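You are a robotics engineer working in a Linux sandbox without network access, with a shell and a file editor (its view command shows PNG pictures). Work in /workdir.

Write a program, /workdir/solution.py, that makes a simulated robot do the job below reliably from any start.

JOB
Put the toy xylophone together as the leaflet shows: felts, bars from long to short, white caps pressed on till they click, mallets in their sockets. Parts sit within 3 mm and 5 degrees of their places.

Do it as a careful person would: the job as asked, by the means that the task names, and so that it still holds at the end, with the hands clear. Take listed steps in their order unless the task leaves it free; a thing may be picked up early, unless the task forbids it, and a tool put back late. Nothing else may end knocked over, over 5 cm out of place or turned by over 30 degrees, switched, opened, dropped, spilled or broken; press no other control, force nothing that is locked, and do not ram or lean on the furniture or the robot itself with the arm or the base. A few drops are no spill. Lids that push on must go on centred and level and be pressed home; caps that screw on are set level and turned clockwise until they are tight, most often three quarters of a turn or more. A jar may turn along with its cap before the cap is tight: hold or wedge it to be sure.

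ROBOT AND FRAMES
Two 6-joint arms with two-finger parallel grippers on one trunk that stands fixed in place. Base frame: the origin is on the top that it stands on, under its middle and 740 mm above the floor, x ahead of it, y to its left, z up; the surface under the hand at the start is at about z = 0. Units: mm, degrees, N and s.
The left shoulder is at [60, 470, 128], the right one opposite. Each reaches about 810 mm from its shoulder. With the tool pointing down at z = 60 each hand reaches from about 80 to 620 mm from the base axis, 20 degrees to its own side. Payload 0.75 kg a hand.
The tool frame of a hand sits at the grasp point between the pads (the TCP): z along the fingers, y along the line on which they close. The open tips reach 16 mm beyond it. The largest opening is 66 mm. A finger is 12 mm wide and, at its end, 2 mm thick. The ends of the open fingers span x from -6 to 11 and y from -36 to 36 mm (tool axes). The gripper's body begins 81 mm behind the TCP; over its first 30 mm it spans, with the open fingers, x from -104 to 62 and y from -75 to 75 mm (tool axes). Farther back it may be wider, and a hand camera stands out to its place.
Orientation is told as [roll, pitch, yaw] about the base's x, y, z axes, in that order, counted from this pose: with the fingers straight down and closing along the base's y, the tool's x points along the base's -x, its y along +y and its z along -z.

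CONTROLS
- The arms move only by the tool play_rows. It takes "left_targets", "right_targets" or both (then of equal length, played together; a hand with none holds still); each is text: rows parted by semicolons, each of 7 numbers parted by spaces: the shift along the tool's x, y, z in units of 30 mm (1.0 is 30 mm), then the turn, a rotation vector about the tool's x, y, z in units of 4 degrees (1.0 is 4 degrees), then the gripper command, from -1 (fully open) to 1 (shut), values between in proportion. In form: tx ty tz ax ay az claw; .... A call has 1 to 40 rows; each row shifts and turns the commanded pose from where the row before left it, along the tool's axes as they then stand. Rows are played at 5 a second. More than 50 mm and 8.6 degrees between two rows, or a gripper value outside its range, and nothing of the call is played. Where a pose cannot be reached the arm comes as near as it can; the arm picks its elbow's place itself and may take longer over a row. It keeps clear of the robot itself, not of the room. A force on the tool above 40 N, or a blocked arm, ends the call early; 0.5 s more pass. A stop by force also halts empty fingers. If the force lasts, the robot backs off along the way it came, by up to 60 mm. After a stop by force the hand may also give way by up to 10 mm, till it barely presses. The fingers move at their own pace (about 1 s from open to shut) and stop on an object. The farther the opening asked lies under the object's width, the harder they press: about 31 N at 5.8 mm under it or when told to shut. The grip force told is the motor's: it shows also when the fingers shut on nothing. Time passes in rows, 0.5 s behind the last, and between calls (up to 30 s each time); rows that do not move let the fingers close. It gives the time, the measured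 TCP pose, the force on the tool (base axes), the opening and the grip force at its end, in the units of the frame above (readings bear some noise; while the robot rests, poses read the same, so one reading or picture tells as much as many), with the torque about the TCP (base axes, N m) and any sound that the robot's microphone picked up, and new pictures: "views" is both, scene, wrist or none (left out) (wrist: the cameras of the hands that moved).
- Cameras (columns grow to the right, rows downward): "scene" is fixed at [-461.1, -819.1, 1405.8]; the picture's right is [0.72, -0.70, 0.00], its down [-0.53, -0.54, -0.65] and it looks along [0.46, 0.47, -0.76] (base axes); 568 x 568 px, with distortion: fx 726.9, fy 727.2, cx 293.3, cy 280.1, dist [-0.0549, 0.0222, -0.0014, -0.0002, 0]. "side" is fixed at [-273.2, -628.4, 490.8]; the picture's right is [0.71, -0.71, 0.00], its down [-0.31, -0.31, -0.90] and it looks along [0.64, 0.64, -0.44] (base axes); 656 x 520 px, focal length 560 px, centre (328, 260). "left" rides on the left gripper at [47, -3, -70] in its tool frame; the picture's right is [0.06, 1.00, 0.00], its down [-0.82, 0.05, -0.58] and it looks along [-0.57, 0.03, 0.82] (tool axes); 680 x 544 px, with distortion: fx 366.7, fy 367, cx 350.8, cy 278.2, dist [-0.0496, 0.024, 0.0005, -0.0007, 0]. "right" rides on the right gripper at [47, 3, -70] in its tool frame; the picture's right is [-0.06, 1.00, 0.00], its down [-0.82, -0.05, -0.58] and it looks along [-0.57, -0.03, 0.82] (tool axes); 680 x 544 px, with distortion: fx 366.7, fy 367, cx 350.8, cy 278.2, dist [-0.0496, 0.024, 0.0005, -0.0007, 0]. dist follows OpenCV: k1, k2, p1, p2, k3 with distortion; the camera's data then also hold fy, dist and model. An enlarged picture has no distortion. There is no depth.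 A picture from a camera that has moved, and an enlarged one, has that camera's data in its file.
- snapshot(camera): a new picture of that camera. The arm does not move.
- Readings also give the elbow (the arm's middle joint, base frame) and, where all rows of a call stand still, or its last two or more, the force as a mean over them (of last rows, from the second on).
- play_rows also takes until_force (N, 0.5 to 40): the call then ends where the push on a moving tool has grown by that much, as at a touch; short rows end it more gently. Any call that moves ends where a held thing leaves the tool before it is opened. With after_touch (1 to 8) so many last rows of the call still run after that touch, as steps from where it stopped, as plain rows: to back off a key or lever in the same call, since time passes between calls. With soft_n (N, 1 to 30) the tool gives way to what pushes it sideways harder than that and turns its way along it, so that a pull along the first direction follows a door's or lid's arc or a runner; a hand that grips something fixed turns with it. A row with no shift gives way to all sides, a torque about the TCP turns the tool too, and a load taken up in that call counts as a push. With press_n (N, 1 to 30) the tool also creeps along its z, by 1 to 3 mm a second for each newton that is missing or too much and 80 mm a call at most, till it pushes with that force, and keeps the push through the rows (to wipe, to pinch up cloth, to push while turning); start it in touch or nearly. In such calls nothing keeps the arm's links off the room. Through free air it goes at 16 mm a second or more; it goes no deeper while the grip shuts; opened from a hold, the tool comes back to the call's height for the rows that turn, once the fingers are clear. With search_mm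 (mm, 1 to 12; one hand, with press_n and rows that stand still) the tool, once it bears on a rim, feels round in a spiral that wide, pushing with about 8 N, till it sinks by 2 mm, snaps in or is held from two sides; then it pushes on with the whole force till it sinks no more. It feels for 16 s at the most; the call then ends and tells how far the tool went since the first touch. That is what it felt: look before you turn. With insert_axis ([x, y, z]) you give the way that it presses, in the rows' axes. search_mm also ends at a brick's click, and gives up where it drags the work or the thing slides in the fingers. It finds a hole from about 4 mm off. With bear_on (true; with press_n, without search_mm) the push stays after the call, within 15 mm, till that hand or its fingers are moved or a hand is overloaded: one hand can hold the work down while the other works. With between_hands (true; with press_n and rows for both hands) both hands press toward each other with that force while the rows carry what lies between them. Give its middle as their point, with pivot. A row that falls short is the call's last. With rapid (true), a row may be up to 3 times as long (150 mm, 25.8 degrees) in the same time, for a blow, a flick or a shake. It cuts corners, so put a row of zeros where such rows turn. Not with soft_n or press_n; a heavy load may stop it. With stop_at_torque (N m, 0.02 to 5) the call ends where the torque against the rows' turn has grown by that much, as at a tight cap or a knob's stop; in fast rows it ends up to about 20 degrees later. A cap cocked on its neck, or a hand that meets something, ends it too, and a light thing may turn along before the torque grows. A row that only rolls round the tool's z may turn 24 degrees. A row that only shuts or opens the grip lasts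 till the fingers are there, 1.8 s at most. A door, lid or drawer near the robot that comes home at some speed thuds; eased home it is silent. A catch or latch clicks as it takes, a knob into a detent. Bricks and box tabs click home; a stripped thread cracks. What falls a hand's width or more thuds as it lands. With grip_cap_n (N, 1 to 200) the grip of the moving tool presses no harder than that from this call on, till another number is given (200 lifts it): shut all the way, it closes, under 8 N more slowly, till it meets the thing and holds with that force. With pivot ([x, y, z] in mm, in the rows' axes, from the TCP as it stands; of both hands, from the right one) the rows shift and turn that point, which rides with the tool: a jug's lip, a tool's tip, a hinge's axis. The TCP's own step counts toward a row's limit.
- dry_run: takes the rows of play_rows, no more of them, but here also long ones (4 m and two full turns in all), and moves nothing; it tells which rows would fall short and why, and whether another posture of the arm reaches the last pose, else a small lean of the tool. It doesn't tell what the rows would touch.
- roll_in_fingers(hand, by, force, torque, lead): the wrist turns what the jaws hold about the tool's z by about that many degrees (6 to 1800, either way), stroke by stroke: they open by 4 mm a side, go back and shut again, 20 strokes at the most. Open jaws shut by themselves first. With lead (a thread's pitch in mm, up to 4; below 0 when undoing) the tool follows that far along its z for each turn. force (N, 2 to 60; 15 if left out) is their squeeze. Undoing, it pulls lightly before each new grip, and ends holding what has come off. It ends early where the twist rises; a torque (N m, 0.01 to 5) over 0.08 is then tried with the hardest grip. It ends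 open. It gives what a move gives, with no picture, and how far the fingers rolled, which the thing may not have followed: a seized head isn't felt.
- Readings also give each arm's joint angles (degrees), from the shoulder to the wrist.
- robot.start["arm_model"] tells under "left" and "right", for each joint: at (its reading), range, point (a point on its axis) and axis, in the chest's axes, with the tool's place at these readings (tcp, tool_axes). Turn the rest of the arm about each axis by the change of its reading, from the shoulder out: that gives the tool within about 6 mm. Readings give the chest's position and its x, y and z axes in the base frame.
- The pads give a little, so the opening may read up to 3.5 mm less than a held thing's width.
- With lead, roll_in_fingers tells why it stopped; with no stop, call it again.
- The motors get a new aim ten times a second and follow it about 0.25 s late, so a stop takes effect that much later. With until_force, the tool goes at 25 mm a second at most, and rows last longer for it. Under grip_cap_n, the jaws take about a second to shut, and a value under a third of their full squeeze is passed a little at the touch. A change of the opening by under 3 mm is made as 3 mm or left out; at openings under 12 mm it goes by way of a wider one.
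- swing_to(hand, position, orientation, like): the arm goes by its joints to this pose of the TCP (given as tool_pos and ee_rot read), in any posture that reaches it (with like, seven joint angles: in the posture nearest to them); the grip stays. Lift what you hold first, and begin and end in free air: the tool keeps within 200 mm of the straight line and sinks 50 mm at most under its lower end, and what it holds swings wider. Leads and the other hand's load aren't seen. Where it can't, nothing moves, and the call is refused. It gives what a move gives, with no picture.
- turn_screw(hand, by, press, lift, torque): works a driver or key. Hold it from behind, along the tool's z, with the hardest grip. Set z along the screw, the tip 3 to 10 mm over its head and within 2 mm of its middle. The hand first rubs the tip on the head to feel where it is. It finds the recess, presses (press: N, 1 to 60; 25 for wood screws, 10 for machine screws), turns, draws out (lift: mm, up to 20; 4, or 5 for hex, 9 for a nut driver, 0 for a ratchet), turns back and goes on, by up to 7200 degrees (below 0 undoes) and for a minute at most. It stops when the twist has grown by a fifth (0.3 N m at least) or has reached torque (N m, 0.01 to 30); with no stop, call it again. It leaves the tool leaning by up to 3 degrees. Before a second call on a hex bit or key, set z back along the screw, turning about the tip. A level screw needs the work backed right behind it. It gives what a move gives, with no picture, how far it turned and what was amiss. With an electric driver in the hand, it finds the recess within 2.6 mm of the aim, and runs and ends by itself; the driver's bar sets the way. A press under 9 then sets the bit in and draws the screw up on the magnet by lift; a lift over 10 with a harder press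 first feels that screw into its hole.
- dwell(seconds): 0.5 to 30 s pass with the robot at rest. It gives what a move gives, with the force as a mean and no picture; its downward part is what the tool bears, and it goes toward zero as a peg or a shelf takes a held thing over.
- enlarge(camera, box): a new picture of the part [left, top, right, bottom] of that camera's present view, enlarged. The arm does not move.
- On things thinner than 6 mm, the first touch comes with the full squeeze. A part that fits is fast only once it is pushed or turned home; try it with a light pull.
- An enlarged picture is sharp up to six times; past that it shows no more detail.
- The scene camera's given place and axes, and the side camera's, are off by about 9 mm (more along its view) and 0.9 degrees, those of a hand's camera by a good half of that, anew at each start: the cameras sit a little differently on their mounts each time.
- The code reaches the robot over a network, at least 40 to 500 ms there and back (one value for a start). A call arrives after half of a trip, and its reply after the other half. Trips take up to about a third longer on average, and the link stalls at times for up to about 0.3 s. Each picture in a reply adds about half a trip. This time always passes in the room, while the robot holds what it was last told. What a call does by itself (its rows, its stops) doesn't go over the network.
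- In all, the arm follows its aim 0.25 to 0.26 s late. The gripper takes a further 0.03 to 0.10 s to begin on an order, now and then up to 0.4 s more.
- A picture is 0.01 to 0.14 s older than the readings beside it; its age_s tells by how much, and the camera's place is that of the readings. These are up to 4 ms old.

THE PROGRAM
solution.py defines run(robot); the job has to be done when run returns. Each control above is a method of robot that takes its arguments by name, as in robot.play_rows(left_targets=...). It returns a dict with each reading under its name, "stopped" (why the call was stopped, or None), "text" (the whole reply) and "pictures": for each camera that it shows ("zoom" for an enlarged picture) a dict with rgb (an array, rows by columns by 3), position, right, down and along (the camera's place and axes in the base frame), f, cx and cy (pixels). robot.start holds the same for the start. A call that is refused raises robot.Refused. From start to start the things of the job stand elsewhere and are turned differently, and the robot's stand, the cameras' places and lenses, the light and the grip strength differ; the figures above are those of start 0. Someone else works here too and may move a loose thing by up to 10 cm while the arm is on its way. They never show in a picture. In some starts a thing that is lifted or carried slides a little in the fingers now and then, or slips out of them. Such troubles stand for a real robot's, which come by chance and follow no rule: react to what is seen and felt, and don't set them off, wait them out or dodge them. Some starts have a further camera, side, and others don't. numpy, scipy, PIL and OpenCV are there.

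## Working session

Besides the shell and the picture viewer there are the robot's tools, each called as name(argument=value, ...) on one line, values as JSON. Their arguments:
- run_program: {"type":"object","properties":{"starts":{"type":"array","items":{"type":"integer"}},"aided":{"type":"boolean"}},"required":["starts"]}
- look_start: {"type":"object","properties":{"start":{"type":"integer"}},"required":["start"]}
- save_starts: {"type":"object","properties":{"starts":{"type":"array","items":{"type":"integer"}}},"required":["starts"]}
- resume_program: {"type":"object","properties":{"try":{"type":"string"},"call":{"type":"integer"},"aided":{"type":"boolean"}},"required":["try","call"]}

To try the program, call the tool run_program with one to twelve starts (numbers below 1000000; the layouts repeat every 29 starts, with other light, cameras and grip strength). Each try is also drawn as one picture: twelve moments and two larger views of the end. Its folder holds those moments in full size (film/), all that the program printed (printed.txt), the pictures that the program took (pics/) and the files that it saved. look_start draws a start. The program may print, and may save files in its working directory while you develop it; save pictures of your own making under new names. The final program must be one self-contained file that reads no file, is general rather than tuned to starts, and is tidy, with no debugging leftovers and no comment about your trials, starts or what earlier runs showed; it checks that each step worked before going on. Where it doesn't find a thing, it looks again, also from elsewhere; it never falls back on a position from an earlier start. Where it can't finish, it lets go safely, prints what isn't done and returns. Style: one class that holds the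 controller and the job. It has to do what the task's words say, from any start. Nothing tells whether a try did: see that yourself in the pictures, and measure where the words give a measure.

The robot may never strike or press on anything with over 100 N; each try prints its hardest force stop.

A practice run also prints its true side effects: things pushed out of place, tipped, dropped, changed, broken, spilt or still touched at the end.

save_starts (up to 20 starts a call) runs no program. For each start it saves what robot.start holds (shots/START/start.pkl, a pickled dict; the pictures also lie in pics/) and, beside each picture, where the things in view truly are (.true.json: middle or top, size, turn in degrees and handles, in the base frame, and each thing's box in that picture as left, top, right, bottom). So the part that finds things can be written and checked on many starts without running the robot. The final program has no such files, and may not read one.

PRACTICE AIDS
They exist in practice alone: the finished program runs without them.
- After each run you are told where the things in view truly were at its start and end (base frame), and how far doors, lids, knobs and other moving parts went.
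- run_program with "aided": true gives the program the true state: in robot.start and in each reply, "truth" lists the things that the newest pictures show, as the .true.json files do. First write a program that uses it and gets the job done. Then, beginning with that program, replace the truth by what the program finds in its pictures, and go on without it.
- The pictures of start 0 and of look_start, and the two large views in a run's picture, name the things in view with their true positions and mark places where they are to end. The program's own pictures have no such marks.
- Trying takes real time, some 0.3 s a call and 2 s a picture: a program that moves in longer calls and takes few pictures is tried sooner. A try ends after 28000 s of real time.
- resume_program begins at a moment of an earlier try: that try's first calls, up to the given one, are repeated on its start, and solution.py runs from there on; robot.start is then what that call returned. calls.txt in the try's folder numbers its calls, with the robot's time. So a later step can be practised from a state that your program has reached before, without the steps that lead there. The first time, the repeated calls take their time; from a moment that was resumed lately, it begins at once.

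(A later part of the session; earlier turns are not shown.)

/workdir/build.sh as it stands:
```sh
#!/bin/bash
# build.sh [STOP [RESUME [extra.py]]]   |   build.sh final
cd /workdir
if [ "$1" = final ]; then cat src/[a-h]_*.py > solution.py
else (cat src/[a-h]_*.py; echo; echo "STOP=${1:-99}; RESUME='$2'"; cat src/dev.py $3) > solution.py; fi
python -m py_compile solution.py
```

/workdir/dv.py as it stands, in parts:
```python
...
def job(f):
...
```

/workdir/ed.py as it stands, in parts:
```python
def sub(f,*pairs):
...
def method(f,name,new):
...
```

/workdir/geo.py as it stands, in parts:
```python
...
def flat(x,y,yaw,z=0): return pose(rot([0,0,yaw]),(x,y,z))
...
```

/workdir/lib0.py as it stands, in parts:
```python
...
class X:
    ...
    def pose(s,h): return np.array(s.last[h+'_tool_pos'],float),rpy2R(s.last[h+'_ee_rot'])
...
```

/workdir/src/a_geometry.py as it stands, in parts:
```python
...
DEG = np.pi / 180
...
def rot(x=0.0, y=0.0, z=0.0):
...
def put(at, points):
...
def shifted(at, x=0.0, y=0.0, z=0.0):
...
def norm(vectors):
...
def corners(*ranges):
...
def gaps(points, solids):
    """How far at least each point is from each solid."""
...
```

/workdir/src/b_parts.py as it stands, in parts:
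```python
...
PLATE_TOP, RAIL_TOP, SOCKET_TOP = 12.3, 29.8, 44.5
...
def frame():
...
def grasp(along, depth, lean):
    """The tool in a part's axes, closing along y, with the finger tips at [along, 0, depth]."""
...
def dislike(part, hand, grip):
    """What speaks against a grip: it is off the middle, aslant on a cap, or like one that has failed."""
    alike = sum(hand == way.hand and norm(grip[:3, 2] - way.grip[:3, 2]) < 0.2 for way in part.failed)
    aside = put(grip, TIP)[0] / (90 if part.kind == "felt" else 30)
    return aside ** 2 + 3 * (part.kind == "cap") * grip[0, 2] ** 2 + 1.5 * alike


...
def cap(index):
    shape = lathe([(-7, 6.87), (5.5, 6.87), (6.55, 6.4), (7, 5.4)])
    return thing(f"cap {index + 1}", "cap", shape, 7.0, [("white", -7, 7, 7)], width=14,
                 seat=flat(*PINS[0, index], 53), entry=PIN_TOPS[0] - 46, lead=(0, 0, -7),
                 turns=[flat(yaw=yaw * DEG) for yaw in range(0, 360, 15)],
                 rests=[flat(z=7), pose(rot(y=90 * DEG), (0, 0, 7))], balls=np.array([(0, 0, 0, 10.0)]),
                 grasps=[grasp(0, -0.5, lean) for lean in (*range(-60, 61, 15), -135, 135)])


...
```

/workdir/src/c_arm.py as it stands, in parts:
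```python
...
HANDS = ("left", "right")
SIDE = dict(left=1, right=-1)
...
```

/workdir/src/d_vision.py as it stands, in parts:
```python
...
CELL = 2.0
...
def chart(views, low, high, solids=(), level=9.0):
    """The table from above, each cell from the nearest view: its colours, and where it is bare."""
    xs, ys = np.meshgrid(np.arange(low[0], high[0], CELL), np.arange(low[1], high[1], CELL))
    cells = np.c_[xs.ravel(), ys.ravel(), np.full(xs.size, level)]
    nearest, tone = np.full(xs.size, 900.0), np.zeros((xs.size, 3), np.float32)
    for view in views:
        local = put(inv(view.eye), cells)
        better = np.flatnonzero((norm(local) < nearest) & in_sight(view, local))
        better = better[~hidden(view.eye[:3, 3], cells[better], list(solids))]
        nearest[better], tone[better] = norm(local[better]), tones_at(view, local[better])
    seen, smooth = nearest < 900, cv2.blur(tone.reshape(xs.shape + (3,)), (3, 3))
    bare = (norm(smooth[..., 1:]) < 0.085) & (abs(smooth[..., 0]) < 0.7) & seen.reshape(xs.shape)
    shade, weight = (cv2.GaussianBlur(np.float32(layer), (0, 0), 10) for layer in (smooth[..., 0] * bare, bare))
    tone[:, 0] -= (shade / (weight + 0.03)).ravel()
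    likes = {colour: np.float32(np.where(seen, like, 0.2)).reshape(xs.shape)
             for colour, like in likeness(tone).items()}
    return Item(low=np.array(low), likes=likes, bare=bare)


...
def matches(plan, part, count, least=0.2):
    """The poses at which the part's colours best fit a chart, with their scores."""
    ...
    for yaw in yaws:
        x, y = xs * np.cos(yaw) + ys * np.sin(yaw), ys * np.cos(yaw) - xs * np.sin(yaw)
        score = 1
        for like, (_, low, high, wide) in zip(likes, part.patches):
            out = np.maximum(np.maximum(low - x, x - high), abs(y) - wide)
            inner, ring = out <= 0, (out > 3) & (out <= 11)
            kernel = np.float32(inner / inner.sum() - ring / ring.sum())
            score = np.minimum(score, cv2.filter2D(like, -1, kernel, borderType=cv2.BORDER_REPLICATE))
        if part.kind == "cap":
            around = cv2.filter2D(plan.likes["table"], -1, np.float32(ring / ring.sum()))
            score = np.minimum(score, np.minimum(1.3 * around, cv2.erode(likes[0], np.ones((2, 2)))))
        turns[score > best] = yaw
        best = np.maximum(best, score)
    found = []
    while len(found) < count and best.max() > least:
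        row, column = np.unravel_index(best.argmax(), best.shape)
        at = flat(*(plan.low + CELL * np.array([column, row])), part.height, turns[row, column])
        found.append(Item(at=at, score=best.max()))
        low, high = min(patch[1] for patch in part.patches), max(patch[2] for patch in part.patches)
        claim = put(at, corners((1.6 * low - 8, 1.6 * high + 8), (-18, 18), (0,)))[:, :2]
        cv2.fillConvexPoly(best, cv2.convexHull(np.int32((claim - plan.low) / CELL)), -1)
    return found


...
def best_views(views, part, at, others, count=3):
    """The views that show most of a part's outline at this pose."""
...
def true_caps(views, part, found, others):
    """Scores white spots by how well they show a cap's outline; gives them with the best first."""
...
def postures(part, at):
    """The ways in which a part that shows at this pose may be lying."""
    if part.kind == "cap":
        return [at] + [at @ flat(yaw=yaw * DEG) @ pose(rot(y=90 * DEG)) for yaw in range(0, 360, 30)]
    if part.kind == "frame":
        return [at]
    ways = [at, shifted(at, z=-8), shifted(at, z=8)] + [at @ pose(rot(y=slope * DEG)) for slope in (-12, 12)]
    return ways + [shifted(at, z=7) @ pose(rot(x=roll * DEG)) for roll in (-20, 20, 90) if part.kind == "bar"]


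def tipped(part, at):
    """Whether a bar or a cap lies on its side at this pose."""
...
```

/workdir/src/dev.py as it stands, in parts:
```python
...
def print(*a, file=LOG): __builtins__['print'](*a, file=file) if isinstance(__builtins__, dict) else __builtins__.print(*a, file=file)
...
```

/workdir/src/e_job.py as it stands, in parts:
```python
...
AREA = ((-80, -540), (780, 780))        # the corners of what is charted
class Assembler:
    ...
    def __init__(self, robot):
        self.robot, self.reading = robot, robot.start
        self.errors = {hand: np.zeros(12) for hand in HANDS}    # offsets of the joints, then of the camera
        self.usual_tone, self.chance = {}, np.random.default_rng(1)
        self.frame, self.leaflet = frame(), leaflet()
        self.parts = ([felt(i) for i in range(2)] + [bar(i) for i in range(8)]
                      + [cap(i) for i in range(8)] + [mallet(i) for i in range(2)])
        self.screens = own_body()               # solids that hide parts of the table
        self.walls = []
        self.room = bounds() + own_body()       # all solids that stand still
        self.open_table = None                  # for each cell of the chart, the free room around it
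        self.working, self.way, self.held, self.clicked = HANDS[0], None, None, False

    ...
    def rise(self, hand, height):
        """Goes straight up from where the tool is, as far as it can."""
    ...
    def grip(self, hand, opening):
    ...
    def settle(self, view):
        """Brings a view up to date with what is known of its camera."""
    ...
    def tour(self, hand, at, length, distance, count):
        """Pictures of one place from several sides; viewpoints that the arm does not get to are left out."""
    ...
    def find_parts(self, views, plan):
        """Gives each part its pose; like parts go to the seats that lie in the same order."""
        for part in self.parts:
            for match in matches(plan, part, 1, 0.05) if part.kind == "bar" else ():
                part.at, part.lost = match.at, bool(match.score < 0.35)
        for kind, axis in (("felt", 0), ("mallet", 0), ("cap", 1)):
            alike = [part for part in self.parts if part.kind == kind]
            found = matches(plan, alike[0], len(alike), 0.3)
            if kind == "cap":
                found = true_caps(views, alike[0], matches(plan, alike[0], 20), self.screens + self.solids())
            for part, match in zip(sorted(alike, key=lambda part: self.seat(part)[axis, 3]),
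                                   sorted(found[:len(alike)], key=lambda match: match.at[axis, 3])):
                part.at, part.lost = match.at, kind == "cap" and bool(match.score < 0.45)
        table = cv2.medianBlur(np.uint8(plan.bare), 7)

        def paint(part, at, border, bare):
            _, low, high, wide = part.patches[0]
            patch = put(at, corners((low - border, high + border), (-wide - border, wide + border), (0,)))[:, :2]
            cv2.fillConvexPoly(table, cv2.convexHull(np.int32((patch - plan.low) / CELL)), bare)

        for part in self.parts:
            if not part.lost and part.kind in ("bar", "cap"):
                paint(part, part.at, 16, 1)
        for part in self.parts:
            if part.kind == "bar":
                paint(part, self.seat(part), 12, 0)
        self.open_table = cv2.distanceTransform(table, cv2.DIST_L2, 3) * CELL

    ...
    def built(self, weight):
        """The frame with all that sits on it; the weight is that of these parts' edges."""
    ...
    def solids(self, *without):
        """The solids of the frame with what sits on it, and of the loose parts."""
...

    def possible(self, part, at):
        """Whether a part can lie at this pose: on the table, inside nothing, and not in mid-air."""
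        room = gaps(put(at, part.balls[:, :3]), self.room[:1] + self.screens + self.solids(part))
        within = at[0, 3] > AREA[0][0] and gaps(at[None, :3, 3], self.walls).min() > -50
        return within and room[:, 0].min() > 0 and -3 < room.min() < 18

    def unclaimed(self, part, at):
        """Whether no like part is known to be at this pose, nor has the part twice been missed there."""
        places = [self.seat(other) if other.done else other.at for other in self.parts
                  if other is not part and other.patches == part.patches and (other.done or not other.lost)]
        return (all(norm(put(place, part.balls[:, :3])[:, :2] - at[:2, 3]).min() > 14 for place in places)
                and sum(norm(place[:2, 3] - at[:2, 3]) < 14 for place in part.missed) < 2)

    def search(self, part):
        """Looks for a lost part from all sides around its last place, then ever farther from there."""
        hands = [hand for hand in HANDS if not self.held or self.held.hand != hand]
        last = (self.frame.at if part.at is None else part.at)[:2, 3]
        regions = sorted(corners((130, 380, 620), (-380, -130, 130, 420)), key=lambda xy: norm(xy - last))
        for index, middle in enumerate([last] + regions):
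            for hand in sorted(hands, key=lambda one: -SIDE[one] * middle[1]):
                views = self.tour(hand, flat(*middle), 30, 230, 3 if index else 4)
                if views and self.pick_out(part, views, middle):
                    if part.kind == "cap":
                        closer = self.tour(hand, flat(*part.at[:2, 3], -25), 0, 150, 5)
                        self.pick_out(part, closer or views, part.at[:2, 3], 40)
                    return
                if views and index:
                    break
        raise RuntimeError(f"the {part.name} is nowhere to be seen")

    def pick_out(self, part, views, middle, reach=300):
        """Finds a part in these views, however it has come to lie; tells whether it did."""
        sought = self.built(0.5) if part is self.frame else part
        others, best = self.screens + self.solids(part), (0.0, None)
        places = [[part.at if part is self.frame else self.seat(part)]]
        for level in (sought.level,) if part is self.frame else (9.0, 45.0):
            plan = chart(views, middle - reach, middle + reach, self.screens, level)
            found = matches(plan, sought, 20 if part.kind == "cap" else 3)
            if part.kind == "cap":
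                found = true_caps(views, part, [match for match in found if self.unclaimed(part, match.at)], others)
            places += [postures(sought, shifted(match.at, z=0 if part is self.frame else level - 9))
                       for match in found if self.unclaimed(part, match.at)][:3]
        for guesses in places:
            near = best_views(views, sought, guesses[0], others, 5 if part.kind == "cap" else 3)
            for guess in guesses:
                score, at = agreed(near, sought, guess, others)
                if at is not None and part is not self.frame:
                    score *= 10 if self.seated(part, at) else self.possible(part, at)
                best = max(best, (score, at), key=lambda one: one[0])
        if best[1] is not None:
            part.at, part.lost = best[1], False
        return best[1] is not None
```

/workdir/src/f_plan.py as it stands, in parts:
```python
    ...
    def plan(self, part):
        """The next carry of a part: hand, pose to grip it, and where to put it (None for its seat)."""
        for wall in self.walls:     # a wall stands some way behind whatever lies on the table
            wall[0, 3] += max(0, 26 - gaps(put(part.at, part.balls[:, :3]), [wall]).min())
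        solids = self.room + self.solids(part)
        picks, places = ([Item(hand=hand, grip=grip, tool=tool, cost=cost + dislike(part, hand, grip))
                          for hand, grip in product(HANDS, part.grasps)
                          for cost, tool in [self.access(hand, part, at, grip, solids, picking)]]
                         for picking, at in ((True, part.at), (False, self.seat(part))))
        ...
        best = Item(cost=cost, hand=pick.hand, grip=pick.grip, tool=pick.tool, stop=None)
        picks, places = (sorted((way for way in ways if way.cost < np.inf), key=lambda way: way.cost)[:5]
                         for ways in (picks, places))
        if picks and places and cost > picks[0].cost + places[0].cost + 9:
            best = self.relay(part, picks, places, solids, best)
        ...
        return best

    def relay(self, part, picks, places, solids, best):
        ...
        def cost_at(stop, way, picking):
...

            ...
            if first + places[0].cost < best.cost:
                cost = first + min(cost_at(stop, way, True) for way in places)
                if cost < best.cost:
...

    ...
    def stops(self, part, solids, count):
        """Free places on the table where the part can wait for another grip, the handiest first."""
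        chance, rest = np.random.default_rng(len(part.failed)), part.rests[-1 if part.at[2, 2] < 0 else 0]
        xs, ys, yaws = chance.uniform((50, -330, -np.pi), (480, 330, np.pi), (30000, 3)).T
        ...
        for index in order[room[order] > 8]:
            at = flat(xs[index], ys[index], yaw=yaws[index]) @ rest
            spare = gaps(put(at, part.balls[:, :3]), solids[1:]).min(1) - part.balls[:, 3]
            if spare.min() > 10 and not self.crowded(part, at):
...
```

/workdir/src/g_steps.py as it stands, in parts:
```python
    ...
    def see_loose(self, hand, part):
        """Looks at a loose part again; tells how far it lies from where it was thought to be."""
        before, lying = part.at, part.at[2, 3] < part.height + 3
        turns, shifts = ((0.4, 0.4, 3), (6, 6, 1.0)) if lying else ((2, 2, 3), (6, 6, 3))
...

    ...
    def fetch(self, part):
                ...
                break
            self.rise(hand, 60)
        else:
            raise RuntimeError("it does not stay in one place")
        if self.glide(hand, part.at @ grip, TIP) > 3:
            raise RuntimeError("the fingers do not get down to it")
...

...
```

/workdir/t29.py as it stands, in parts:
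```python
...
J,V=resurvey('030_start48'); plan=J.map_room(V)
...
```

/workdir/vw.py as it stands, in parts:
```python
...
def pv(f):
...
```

View /workdir/v/m.png

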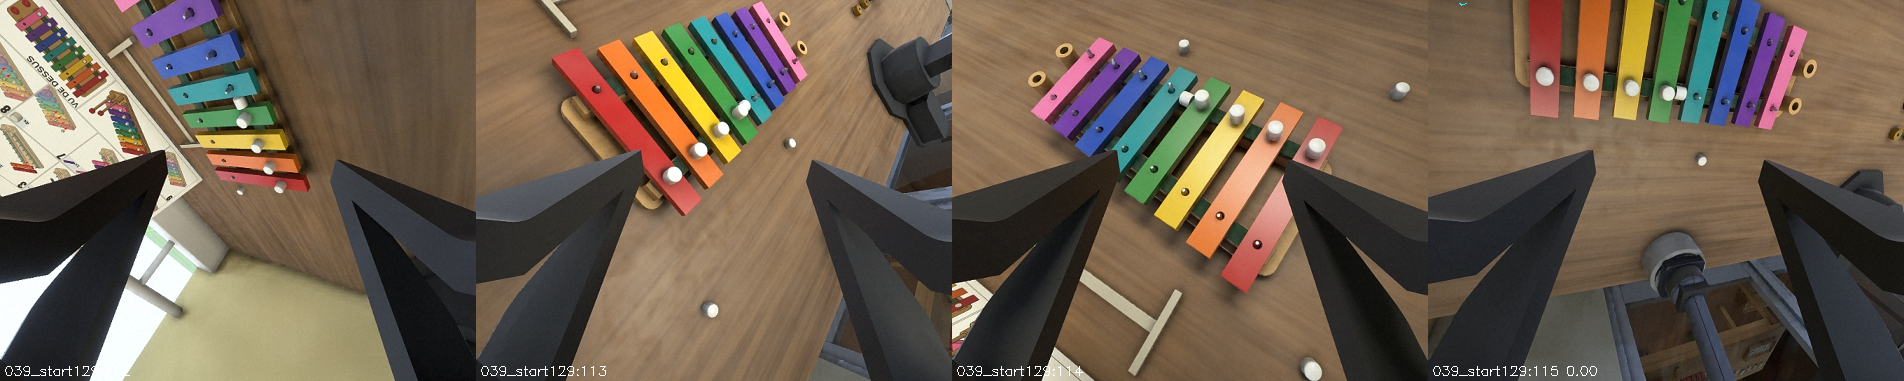

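```bash
cd /workdir && cp -r src src_039 && python - <<'E'
from ed import *
sub('b_','''    return aside ** 2 + 3 * (part.kind == "cap") * grip[0, 2] ** 2 + 1.5 * alike''',
'''    aslant = np.arctan2(norm(grip[:2, 2]), -grip[2, 2]) * (part.kind == "cap")
    return aside ** 2 + 2.7 * aslant ** 2 + 1.5 * alike''',
'''                 rests=[flat(z=7), pose(rot(y=90 * DEG), (0, 0, 7))], balls=np.array([(0, 0, 0, 10.0)]),
                 grasps=[grasp(0, -0.5, lean) for lean in (*range(-60, 61, 15), -135, 135)])''',
'''                 rests=[pose(rot(y=tilt * DEG), (0, 0, 7)) for tilt in (0, 90, 180)],
                 balls=np.array([(0, 0, 0, 10.0)]),
                 grasps=[grasp(0, -0.5, lean) for lean in (*range(-60, 61, 15), -90, 90, -135, 135, -150, 150, 180)]
                 + [pose(rot(x=roll * DEG)) @ grasp(0, 0, 0) for roll in (-90, 90)])''')
sub('f_','''        chance, rest = np.random.default_rng(len(part.failed)), part.rests[-1 if part.at[2, 2] < 0 else 0]''',
'''        chance, rests = np.random.default_rng(len(part.failed)), part.rests[:1 if part.at[2, 2] > 0.6 else None]''',
'''yaw=yaws[index]) @ rest
''','''yaw=yaws[index]) @ rests[index % len(rests)]
''',
'''                cost = first + min(cost_at(stop, way, True) for way in places)''',
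'''                cost = first + min(80, *(cost_at(stop, way, True) for way in places))''')
sub('d_','''    return Item(low=np.array(low), likes=likes, bare=bare)''','''    return Item(low=np.array(low), level=level, likes=likes, bare=bare)''',
'''        if part.kind == "cap":
            around =''','''        if part.kind == "cap" and plan.level < PLATE_TOP:
            around =''')
E
cat > t33.py <<'E'
from vw import *
run=sys.argv[1]; J=job(f'runs/{run}/{sys.argv[2]}.pkl'); p=J.parts[int(sys.argv[3])]; J.held=None; p.lost=True
V=[J.settle(pv(f'runs/{run}/p%03d'%int(n))) for n in sys.argv[4].split(',')]; mid=np.array(eval(sys.argv[5]),float); others=J.screens+J.solids(p)
for level,S in ((47,J.screens),(47,others)):
    t=time.time(); plan=chart(V,mid-300,mid+300,S,level); F=matches(plan,p,20); print(level,len(S),'%.1fs'%(time.time()-t))
    for m in F: m.at=shifted(m.at,z=level-9)
    print([(m.at[:2,3].round(),round(float(m.score),2),int(J.unclaimed(p,m.at)),int(J.possible(p,m.at))) for m in F])
E
python t33.py 039_start129 t0951 14 112,113,114,115 276,51 | sed 's/array//g'; cat t29.py
```

```text
47 5 0.2s
[(([268., 141.]), 0.87, 0, 1), (([268., 101.]), 0.85, 0, 1), (([274., 177.]), 0.83, 0, 1), (([554., -23.]), 0.79, 1, 1), (([268.,  63.]), 0.78, 0, 1), (([532., -25.]), 0.73, 1, 0), (([556., 223.]), 0.7, 1, 1), (([162., 243.]), 0.65, 1, 0), (([510., -27.]), 0.64, 1, 0), (([532., 211.]), 0.59, 1, 0), (([484., 187.]), 0.58, 1, 0), (([536.,  89.]), 0.58, 1, 0), (([468., 133.]), 0.56, 1, 0), (([524., 157.]), 0.55, 1, 0), (([430., 245.]), 0.54, 1, 0), (([464.,  95.]), 0.53, 1, 0), (([ 468., -123.]), 0.51, 1, 0), (([500., 159.]), 0.5, 1, 0), (([470.,  65.]), 0.49, 1, 0), (([  0., 211.]), 0.48, 1, 0)]
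47 47 1.1s
[(([554., -23.]), 0.79, 1, 1), (([274.,  49.]), 0.77, 1, 1), (([532., -25.]), 0.73, 1, 0), (([556., 223.]), 0.7, 1, 1), (([162., 243.]), 0.65, 1, 0), (([510., -27.]), 0.64, 1, 0), (([532., 211.]), 0.59, 1, 0), (([484., 187.]), 0.58, 1, 0), (([536.,  89.]), 0.58, 1, 0), (([468., 133.]), 0.56, 1, 0), (([524., 157.]), 0.55, 1, 0), (([430., 245.]), 0.54, 1, 0), (([464.,  95.]), 0.53, 1, 0), (([ 468., -123.]), 0.51, 1, 0), (([500., 159.]), 0.5, 1, 0), (([470.,  65.]), 0.49, 1, 0), (([  0., 211.]), 0.48, 1, 0), (([ 496., -135.]), 0.47, 1, 0), (([472., -57.]), 0.44, 1, 0), (([-24., 203.]), 0.44, 1, 0)]
from vw import *
def redo(run,t,i,ns):
    J=job(f'runs/{run}/{t}.pkl'); p=J.parts[i]; p.missed=[]; p.lost=True; V=[pv(f'runs/{run}/p%03d'%n) for n in ns]
    mid=(J.frame.at if p.at is None else p.at)[:2,3]; t0=time.time()
    r=J.pick_out(p,V,mid); print(run,p.name,r,None if p.at is None else (p.at[:3,3],p.at[:3,2]),round(time.time()-t0,1))
    if r and not (p.kind=='bar' and tipped(p,p.at)):
        try: w=J.plan(p); print('   plan',w.hand,round(w.cost,1),w.tool[:3,2],w.stop is not None,round(time.time()-t0,1))
        except RuntimeError as e: print('  ',e)
redo('030_start46','s12',12,[120,121,122,123]); redo('030_start46','s12',12,[125,126,127,128])
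redo('030_start48','s11',11,[101,102,103,104]); redo('030_start48','s11',11,[109,110,111,112])
redo('030_start46','s15',15,[181,182,183,184])
redo('030_start47','s07',7,[93,94,95,96]); redo('030_start47','t0904',7,[150,151,152]); redo('030_start48','t0290',3,[50,51,52,53]); redo('030_start51','t0350',4,[61,62,63,64])
J,V=resurvey('030_start48'); plan=J.map_room(V)
for p in J.parts[2:10]: print(p.name,[(m.at[:2,3],round(m.score,2)) for m in matches(plan,p,2,0.05)])
```

```bash
cd /workdir && python - <<'E'
from ed import *
sub('d_','''        at = flat(*(plan.low + CELL * np.array([column, row])), part.height, turns[row, column])''',
'''        place = plan.low + CELL * np.array([column, row])
        at = flat(*place, part.height + plan.level - part.level, turns[row, column])''',
'''        return [at] + [at @ flat(yaw=yaw * DEG) @ pose(rot(y=90 * DEG)) for yaw in range(0, 360, 30)]''',
'''        ways = [at] + [at @ flat(yaw=yaw * DEG) @ pose(rot(y=90 * DEG)) for yaw in range(0, 360, 30)]
        return [shifted(way, z=up) for way in ways for up in ((0,) if at[2, 3] < PLATE_TOP else (-3, 7))]''')
sub('e_','''        self.walls = []
''','''        self.walls, self.decoys = [], []        # the table's ends; places of what only looks like a cap
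''',
'''                part.at, part.lost = match.at, kind == "cap" and bool(match.score < 0.45)
''','''                part.at, part.lost = match.at, kind == "cap" and bool(match.score < 0.45)
            if not any(part.lost for part in alike):
                self.decoys += [match.at for match in found[len(alike):]]
''')
method('e_','possible','''
    def possible(self, part, at):
        """Whether a part can lie at this pose: on the table, inside nothing, and not in mid-air."""
        points = put(at, part.balls[:, :3])
        within = (at[:2, 3] > AREA[0]).all() and gaps(at[None, :3, 3], self.walls).min() > -50
        return (within and points[:, 2].min() > 0 and gaps(points, self.screens).min() > -3
                and -3 < gaps(points, self.room[:1] + self.solids(part)).min() < 18)
''')
method('e_','unclaimed','''
    def unclaimed(self, part, at):
        """Whether nothing like the part is known to be at this pose, nor has it twice been missed there."""
        places = [self.seat(other) if other.done else other.at for other in self.parts
                  if other is not part and other.patches == part.patches and (other.done or not other.lost)]
        places += self.decoys * (part.kind == "cap")
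        return (all(norm(put(place, part.balls[:, :3])[:, :2] - at[:2, 3]).min() > 12 for place in places)
                and sum(norm(place[:2, 3] - at[:2, 3]) < 14 for place in part.missed) < 2)
''')
method('e_','search','''
    def search(self, part):
        """Looks for a lost part from all sides around its last place, then ever farther from there."""
        hands = [hand for hand in HANDS if not self.held or self.held.hand != hand]
        last = (self.frame.at if part.at is None else part.at)[:2, 3]
        regions = sorted(corners((130, 380, 620), (-380, -130, 130, 420)), key=lambda xy: norm(xy - last))
        for index, middle in enumerate([last] + regions):
            for hand in sorted(hands, key=lambda one: -SIDE[one] * middle[1]):
                views = self.tour(hand, flat(*middle), 30, 230, 3 if index else 4)
                if views and self.pick_out(part, views, middle) and part.kind == "cap":
                    closer = self.tour(hand, flat(*part.at[:3, 3] - (0, 0, 32)), 0, 150, 5)
                    part.lost = bool(closer) and not self.pick_out(part, closer, part.at[:2, 3], 40)
                if not part.lost:
                    return
                if views and index:
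                    break
        raise RuntimeError(f"the {part.name} is nowhere to be seen")
''')
sub('e_','''        for level in (sought.level,) if part is self.frame else (9.0, 45.0):
            plan = chart(views, middle - reach, middle + reach, self.screens, level)
            found = matches(plan, sought, 20 if part.kind == "cap" else 3)
            if part.kind == "cap":
                found = true_caps(views, part, [match for match in found if self.unclaimed(part, match.at)], others)
            places += [postures(sought, shifted(match.at, z=0 if part is self.frame else level - 9))
                       for match in found if self.unclaimed(part, match.at)][:3]
        for guesses in places:
            near = best_views(views, sought, guesses[0], others, 5 if part.kind == "cap" else 3)
''','''        for level in (sought.level,) if part is self.frame else (9.0, 47.0):
            plan = chart(views, middle - reach, middle + reach, others if small else self.screens, level)
            found = [match for match in matches(plan, sought, 20 if small else 3) if self.unclaimed(part, match.at)]
            if small:
                found = true_caps(views, part, [match for match in found if self.possible(part, match.at)], others)
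            places += [postures(sought, match.at) for match in found[:3]]
        for guesses in places:
            near = best_views(views, sought, guesses[0], others, 5 if small else 3)
''','''        sought = self.built(0.5) if part is self.frame else part
''','''        sought, small = self.built(0.5) if part is self.frame else part, part.kind == "cap"
''')
sub('g_','''                self.rise(hand, 60)
                self.search(self.frame)
                seat = None
''','''                self.frame.lost, seat = True, None
                self.rise(hand, 60)
                self.search(self.frame)
''')
E
sed -i '/^J,V=resurvey/,$d' t29.py; echo "redo('039_start129','t0951',14,[112,113,114,115])" >> t29.py
sed -i 's/p.missed=\[\]; p.lost=True;/p.missed=[]; p.lost=True; J.held=None;/' t29.py
python t29.py | sed 's/array//g'
```

```text
030_start46 cap 3 True (([461.76, 368.73,   5.93]), ([-1.  ,  0.04, -0.  ])) 5.1
   plan left 20.6 [ 0.71 -0.03 -0.71] False 7.6
030_start46 cap 3 True (([463.01, 367.77,   4.9 ]), ([-1.  ,  0.01, -0.01])) 4.9
   plan left 19.4 [ 0.71 -0.01 -0.7 ] False 5.3
030_start48 cap 2 True (([426.  , 386.48,   7.13]), ([-0.02, -1.  , -0.  ])) 5.8
   plan left 15.1 [ 0.01  0.71 -0.7 ] False 6.5
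030_start48 cap 2 True (([426.01, 385.88,   6.95]), ([-0.02, -1.  ,  0.  ])) 6.6
   plan left 15.0 [ 0.01  0.71 -0.71] False 7.0
030_start46 cap 6 True (([461.93, 368.27,   5.45]), ([-1.,  0., -0.])) 4.6
   plan left 17.7 [ 0.71 -0.   -0.7 ] False 5.1
030_start47 blue bar True (([  94.74, -240.04,   10.75]), ([ 0.98, -0.18, -0.03])) 3.8
030_start47 blue bar False (([-101.55,  217.38,   32.58]), ([-0.61,  0.  ,  0.8 ])) 2.9
030_start48 orange bar True (([ 69.96, 227.42,   3.38]), ([ 0.01, -0.01,  1.  ])) 3.3
   plan left 3.6 [-0.01  0.01 -1.  ] False 3.7
030_start51 yellow bar True (([ 223.34, -199.98,    9.03]), ([-0.18, -0.11,  0.98])) 4.0
   plan left 18.4 [ 0.36 -0.39 -0.85] False 4.6
039_start129 cap 5 True (([272.68,  49.05,  40.07]), ([0.07, 1.  , 0.  ])) 3.9
   plan left 105.5 [ 0.  0. -1.] True 5.5
```

```bash
cd /workdir && python - <<'E'
from ed import *
sub('f_','''        picks, places = (sorted((way for way in ways if way.cost < np.inf), key=lambda way: way.cost)[:5]
                         for ways in (picks, places))''','''        picks, places = (sorted((way for way in ways if way.cost < np.inf), key=lambda way: way.cost)[:count]
                         for ways, count in ((picks, 5), (places, 14 if tipped(part, part.at) else 5)))''')
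E
cat x_rec.py; ./build.sh 15 039_start129/t0951 x_rec.py
```

```text
_Dev = Dev
class Dev(_Dev):
    def survey(self):
        _Dev.survey(self); self.chance = np.random.default_rng(1); self.plan_drop = None
        for p in self.parts: p.missed = []
        self.recover()
```

resume_program(try="039_start129", call=951)

```text
start 129: the program ran to its end; ended at 1333 s after 180 calls; force stops 0; side effects: none; picture: runs/040_start129/film.png
truly, at the start (base frame, mm): xylophone frame middle [313.0, 32.0, 28.0], turned -94.0 degrees; felt strip middle [456.0, 40.0, 13.0], turned -90.0 degrees; felt strip middle [504.0, 40.0, 13.0], turned -90.0 degrees; red xylophone bar middle [308.0, -285.0, 5.0], turned -81.0 degrees; orange xylophone bar middle [337.0, 388.0, 5.0], turned -81.0 degrees; yellow xylophone bar middle [94.0, -215.0, 5.0], turned 52.0 degrees; green xylophone bar middle [218.0, 365.0, 5.0], turned -177.0 degrees; teal xylophone bar middle [571.0, 348.0, 5.0], turned 76.0 degrees; blue xylophone bar middle [224.0, -283.0, 5.0], turned -95.0 degrees; purple xylophone bar middle [149.0, -30.0, 5.0], turned 82.0 degrees; pink xylophone bar middle [391.0, -313.0, 5.0], turned 118.0 degrees; wooden mallet middle [490.0, -272.0, 15.0], turned 162.0 degrees; wooden mallet middle [532.0, -286.0, 15.0], turned -18.0 degrees; pin cap middle [323.0, 498.0, 7.0], turned 122.0 degrees; pin cap middle [435.0, 262.0, 7.0], turned 16.0 degrees; pin cap middle [247.0, 270.0, 7.0], turned 115.0 degrees
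truly, at the end (base frame, mm): xylophone frame middle [313.0, 32.0, 28.0], turned -94.0 degrees; felt strip middle [274.0, 49.0, 33.0], turned -91.0 degrees; felt strip middle [356.0, 43.0, 33.0], turned -97.0 degrees; red xylophone bar middle [324.0, 179.0, 40.0], turned -4.0 degrees; orange xylophone bar middle [320.0, 142.0, 40.0], turned 176.0 degrees; yellow xylophone bar middle [318.0, 104.0, 40.0], turned -4.0 degrees; green xylophone bar middle [315.0, 66.0, 40.0], turned -4.0 degrees; teal xylophone bar middle [313.0, 27.0, 40.0], turned 177.0 degrees; blue xylophone bar middle [309.0, -10.0, 40.0], turned -4.0 degrees; purple xylophone bar middle [307.0, -49.0, 40.0], turned -4.0 degrees; pink xylophone bar middle [304.0, -87.0, 40.0], turned 176.0 degrees; wooden mallet middle [490.0, -272.0, 15.0], turned 162.0 degrees; wooden mallet middle [532.0, -286.0, 15.0], turned -18.0 degrees; pin cap middle [276.0, 182.0, 53.0], turned 124.0 degrees; pin cap middle [435.0, 262.0, 7.0], turned 16.0 degrees; pin cap middle [274.0, 30.0, 53.0], turned 66.0 degrees
done 15
```

```bash
cd /workdir && grep -v -E "head pan|^      (xy|Fz)|frame [134] " runs/040_*/log.txt | sed 's/array//g' | cut -c1-150 | head -70
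```

```text
  recover True 0.0 [276.5  51.5 109.4]
   952 play_rows w 29.9 F [5.0, -10.7, 0.4] [275.8  52.5 110. ]
   955 play_rows w 66.0 F [2.8, -6.1, -1.9] [275.6  52.4 167.8]
PART 14 cap 5 call 955 t 1108.4 08:53:17
  pick_out cap 5 [112, 113, 114, 115] True (([272.4,  48.7,  41. ]), ([-1.,  0.,  0.]))
  pick_out cap 5 [116, 117, 118, 119, 120] True (([273.3,  48.4,  40. ]), ([-1., -0.,  0.]))
  plan cap 5 left cost 37.2 lean 0 at [273.3  48.4  40. ] stop [185.5  39.3   7. ]
   fit 121 part  3 share 0.83 n 52 d [ 0.3 -0.3 -0.1] [-1.7 -0.4  0.3] sd [1.93 1.94 2.   2.5  0.19 0.84]
   993 play_rows w 25.8 F [7.2, -14.4, 1.8] [272.7  44.1 151. ]
   fit 122 part  3 share 0.85 n 74 d [ 0.7 -0.6 -0.1] [-2.6  0.2  1.3] sd [1.42 1.89 1.99 1.49 0.12 0.79]
   glide left [273.3  45.9  60.7] entry 0 end -0.0 miss [-0.3  0.4] ang [ 0.11  0.01 -0.13] q [-64.5  28.9  80.9   3.8  71.4  28.8]
      z  [17.5 12.1  6.7  4.6  2.2 -0. ]
      lag [-3.  -2.3 -3.  -2.4 -2.8 -3. ]
   1002 play_rows w 9.9 F [-0.7, 1.0, 6.1] [273.4  46.5  60.5]
   EXTRA 1003 {'stopped': 'stopped (left hand): the held thing left the tool; the commanded pose is now the measured one', 'stopped (left hand)': 'the
TROUBLE cap 5 call 1003 pic 122 stopped: stopped (left hand): the held thing left the tool; the commanded pose is now the measured one
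cap 5: stopped: stopped (left hand): the held thing left the tool; the commanded pose is now the measured one
  recover True 0.0 [274.3  46.3  72.9]
   1004 play_rows w 29.9 F [-2.4, 5.3, 0.4] [274.1  46.4  70.4]
   1007 play_rows w 66.0 F [1.0, -1.1, -5.0] [273.8  46.3 141.7]
  pick_out cap 5 [123, 124, 125, 126] True (([269.6,  49.2,  40.5]), ([ 1., -0.,  0.]))
  pick_out cap 5 [127, 128, 129, 130, 131] True (([269.3,  49.8,  41.1]), ([-1., -0., -0.]))
  plan cap 5 right cost 27.9 lean 30 at [269.3  49.8  41.1] stop None
   fit 132 part  3 share 0.78 n 43 d [-0.1 -0.   0. ] [-2.   0.8  2.7] sd [2.26 1.99 2.   2.05 0.17 2.26]
   1048 play_rows w 25.8 F [-4.7, -9.1, -0.5] [263.5  -2.6 137.3]
   fit 133 part  3 share 0.80 n 88 d [ 0.2 -0.4  0.2] [-1.3 -0.   1. ] sd [1.09 1.91 1.97 0.81 0.08 1.02]
   glide right [269.4  41.3  60.3] entry 0 end 0.1 miss [-0.6  1. ] ang [ 0.12 -0.    0.3 ] q [ 64.7  27.7  88.8  16.9  35.3 -31.5]
      z  [22.5 16.7  9.7  6.3  4.3  2.5  1.   0.1]
      lag [-3.6 -3.4 -4.4 -3.9 -3.4 -3.2 -2.7 -2.6]
   1059 play_rows w 12.9 F [0.6, 1.7, 4.6] [268.5  42.7  60. ]
   fit 134 part  3 share 0.74 n 61 d [-0.2  3.1  0. ] [-1.3 -0.4 -3.1] sd [0.65 1.31 0.7  0.39 0.11 0.64]
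   fit 134 part  4 share 0.83 n 67 d [-0.3  5.5  0. ] [-1.4 -0.3 -3.1] sd [1.07 4.4  1.48 1.16 0.13 2.15]
   fit 135 part  3 share 0.84 n 70 d [-0.1  0.3  0. ] [-0.3  0.2  0.1] sd [0.64 1.23 0.7  0.35 0.11 0.66]
   fit 135 part  4 share 0.83 n 70 d [-0.1  1.4  0. ] [-0.   0.2  0.7] sd [1.07 4.12 1.48 1.09 0.13 2.15]
   glide right [259.2  17.7  60.8] entry 9 end 0.9 miss [0.2 0.6] ang [-0.04 -0.03 -0.03] q [ 79.7  22.  109.6 -89.3  28.7 -64.8]
      z  [35.4 29.  22.9 17.8 13.1 11.9 10.   8.1  6.3  4.1  2.4  1.3  1.1  1.1  1.   0.9]
      lag [-2.8 -3.2 -3.3 -2.8 -4.  -3.2 -3.1 -3.  -2.8 -3.  -2.6 -1.6 -0.5  0.5  1.6 -3.3]
   glide right [259.2  17.7  56.3] entry 12 end 0.9 miss [-0.4  0.1] ang [ 0.26 -0.31  0.05] q [ 79.8  22.9 110.3 -92.7  28.9 -61.1]
      z  [5.5 5.3 4.4 4.  2.8 1.9 1.7 1.8 1.8 1.7 1.6 1.5 0.9]
      lag [ 0.2  2.7  4.4  7.   8.6 10.  11.7 13.5 15.3 17.  18.6 20.1 -3.1]
   1098 play_rows w 22.8 F [0.1, 4.5, 1.8] [259.6  18.4  56.7]
   1102 play_rows w 66.0 F [-0.4, 0.6, -6.0] [259.2  17.5 138.4]
   fit 136 part  3 share 0.86 n 87 d [ 0.1  0.2 -0. ] [-0.2  0.2  0.8] sd [1.05 1.28 1.49 0.42 0.12 1.47]
  check cap 5 True False
  push_home cap 5
   1110 play_rows w 0.0 F [-4.8, 9.2, 0.2] [270.4  30.2 114.3]
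   EXTRA 1127 {'heard': 'snap'}
   glide left [270.8  32.4  73.1] entry 14 end 1.8 miss [0.1 0.1] ang [0.14 0.02 0.03] q [ -65.2   29.1   75.5    3.1   75.8 -160.9]
      z  [32.9 27.1 22.1 18.9 17.  15.1 13.1 10.3  8.2  5.9  2.9  2.8  2.7  2.7  2.6  2.6  1.8  1.8]
      lag [-3.2 -3.  -2.8 -2.7 -2.6 -2.5 -2.5 -3.3 -3.4 -3.4 -3.2 -1.   1.2  3.5  5.7  8.   9.4 -2.7]
   1131 play_rows w 66.0 F [0.2, -0.5, -5.8] [270.5  32.7 138.2]
END call 1131 done 15
```

```bash
cd /workdir && python - <<'E'
from ed import *
sub('g_','before, lying = part.at, part.at[2, 3] < part.height + 3','before, lying = part.at, part.kind == "cap" or part.at[2, 3] < part.height + 3')
E
cat x_drop.py; grep -E "PART (10|18) " runs/039_start13[1357]/log.txt | cut -c1-70; grep -h -B12 "held thing left the tool; the commanded pose is now the measured one$" runs/0{2[4-9],3[4-9]}_*/log.txt | grep -E "play_rows w (1[0-9]|2[0-4])|TROUBLE" | cut -c1-70
```

```text
_Dev = Dev
class Dev(_Dev):
    plan_drop = None
    def fetch(self, part):
        if not hasattr(self, 'rng'): self.rng = np.random.default_rng(int(abs(self.frame.at[0, 3] * 1000))); self.dropped = set()
        self.plan_drop = None
        if part.name not in self.dropped and self.rng.random() < dict(felt=.6, bar=.2, cap=.45, mallet=.7)[part.kind]:
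            self.plan_drop = int(self.rng.choice([1, 1, 2, 2, 2, 3, 4]))
        self.dropped.add(part.name)
        return _Dev.fetch(self, part)
    def look(self, hand):
        if self.held and self.plan_drop and self.held.hand == hand: self.drop(hand)
        return _Dev.look(self, hand)
    def drop(self, hand):
        self.plan_drop = None; log('DROP', self.held.part.name, self.tool(hand)[:3, 3], 'call', self.calls)
        self.grip(hand, self.held.part.width + 8); self.grip(hand, 0); raise RuntimeError('injected drop')
    def reach(self, hand, q):
        _Dev.reach(self, hand, q)
        if self.held and self.plan_drop and self.held.hand == hand:
            self.plan_drop -= 1
            if not self.plan_drop: self.drop(hand)
    def persist(self, step, part):
        ok = _Dev.persist(self, step, part)
        if not ok:
            log('GIVEUP', part.name)
            try: self.recover()
            except RuntimeError: pass
        return ok or part.kind in ('cap', 'mallet')
runs/039_start131/log.txt:PART 10 cap 1 call 579 t 800.3 08:15:37
runs/039_start131/log.txt:PART 18 mallet 1 call 932 t 1264.4 08:26:31
runs/039_start133/log.txt:PART 10 cap 1 call 657 t 663.1 08:13:54
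runs/039_start133/log.txt:PART 18 mallet 1 call 1007 t 988.8 08:22:19
runs/039_start135/log.txt:PART 10 cap 1 call 643 t 819.2 08:15:41
runs/039_start135/log.txt:PART 18 mallet 1 call 1002 t 1231.6 08:26:32
runs/039_start137/log.txt:PART 10 cap 1 call 613 t 742.6 08:14:06
runs/039_start137/log.txt:PART 18 mallet 1 call 991 t 1162.8 08:25:56
TROUBLE green bar call 372 pic 59 stopped: stopped (left hand): the he
TROUBLE purple bar call 546 pic 78 stopped: stopped (left hand): the h
   250 play_rows w 22.9 F [-1.5, -1.3, 3.3] [ 241.3 -302.9   19.2]
TROUBLE red bar call 252 pic 47 stopped: stopped (right hand): the hel
   946 play_rows w 12.9 F [2.4, -1.8, 3.5] [245.3 265.8  22. ]
TROUBLE cap 5 call 951 pic 111 stopped: stopped (left hand): the held 
```

```bash
cd /workdir && sed -i 's/dict(felt=.6, bar=.2, cap=.45, mallet=.7)/dict(felt=.3, bar=.12, cap=.45, mallet=.6)/; s/\[1, 1, 2, 2, 2, 3, 4\]/[2, 3, 3, 4, 5, 9]/' x_drop.py && ./build.sh 99 '' x_drop.py
```

```text
(no output)
```

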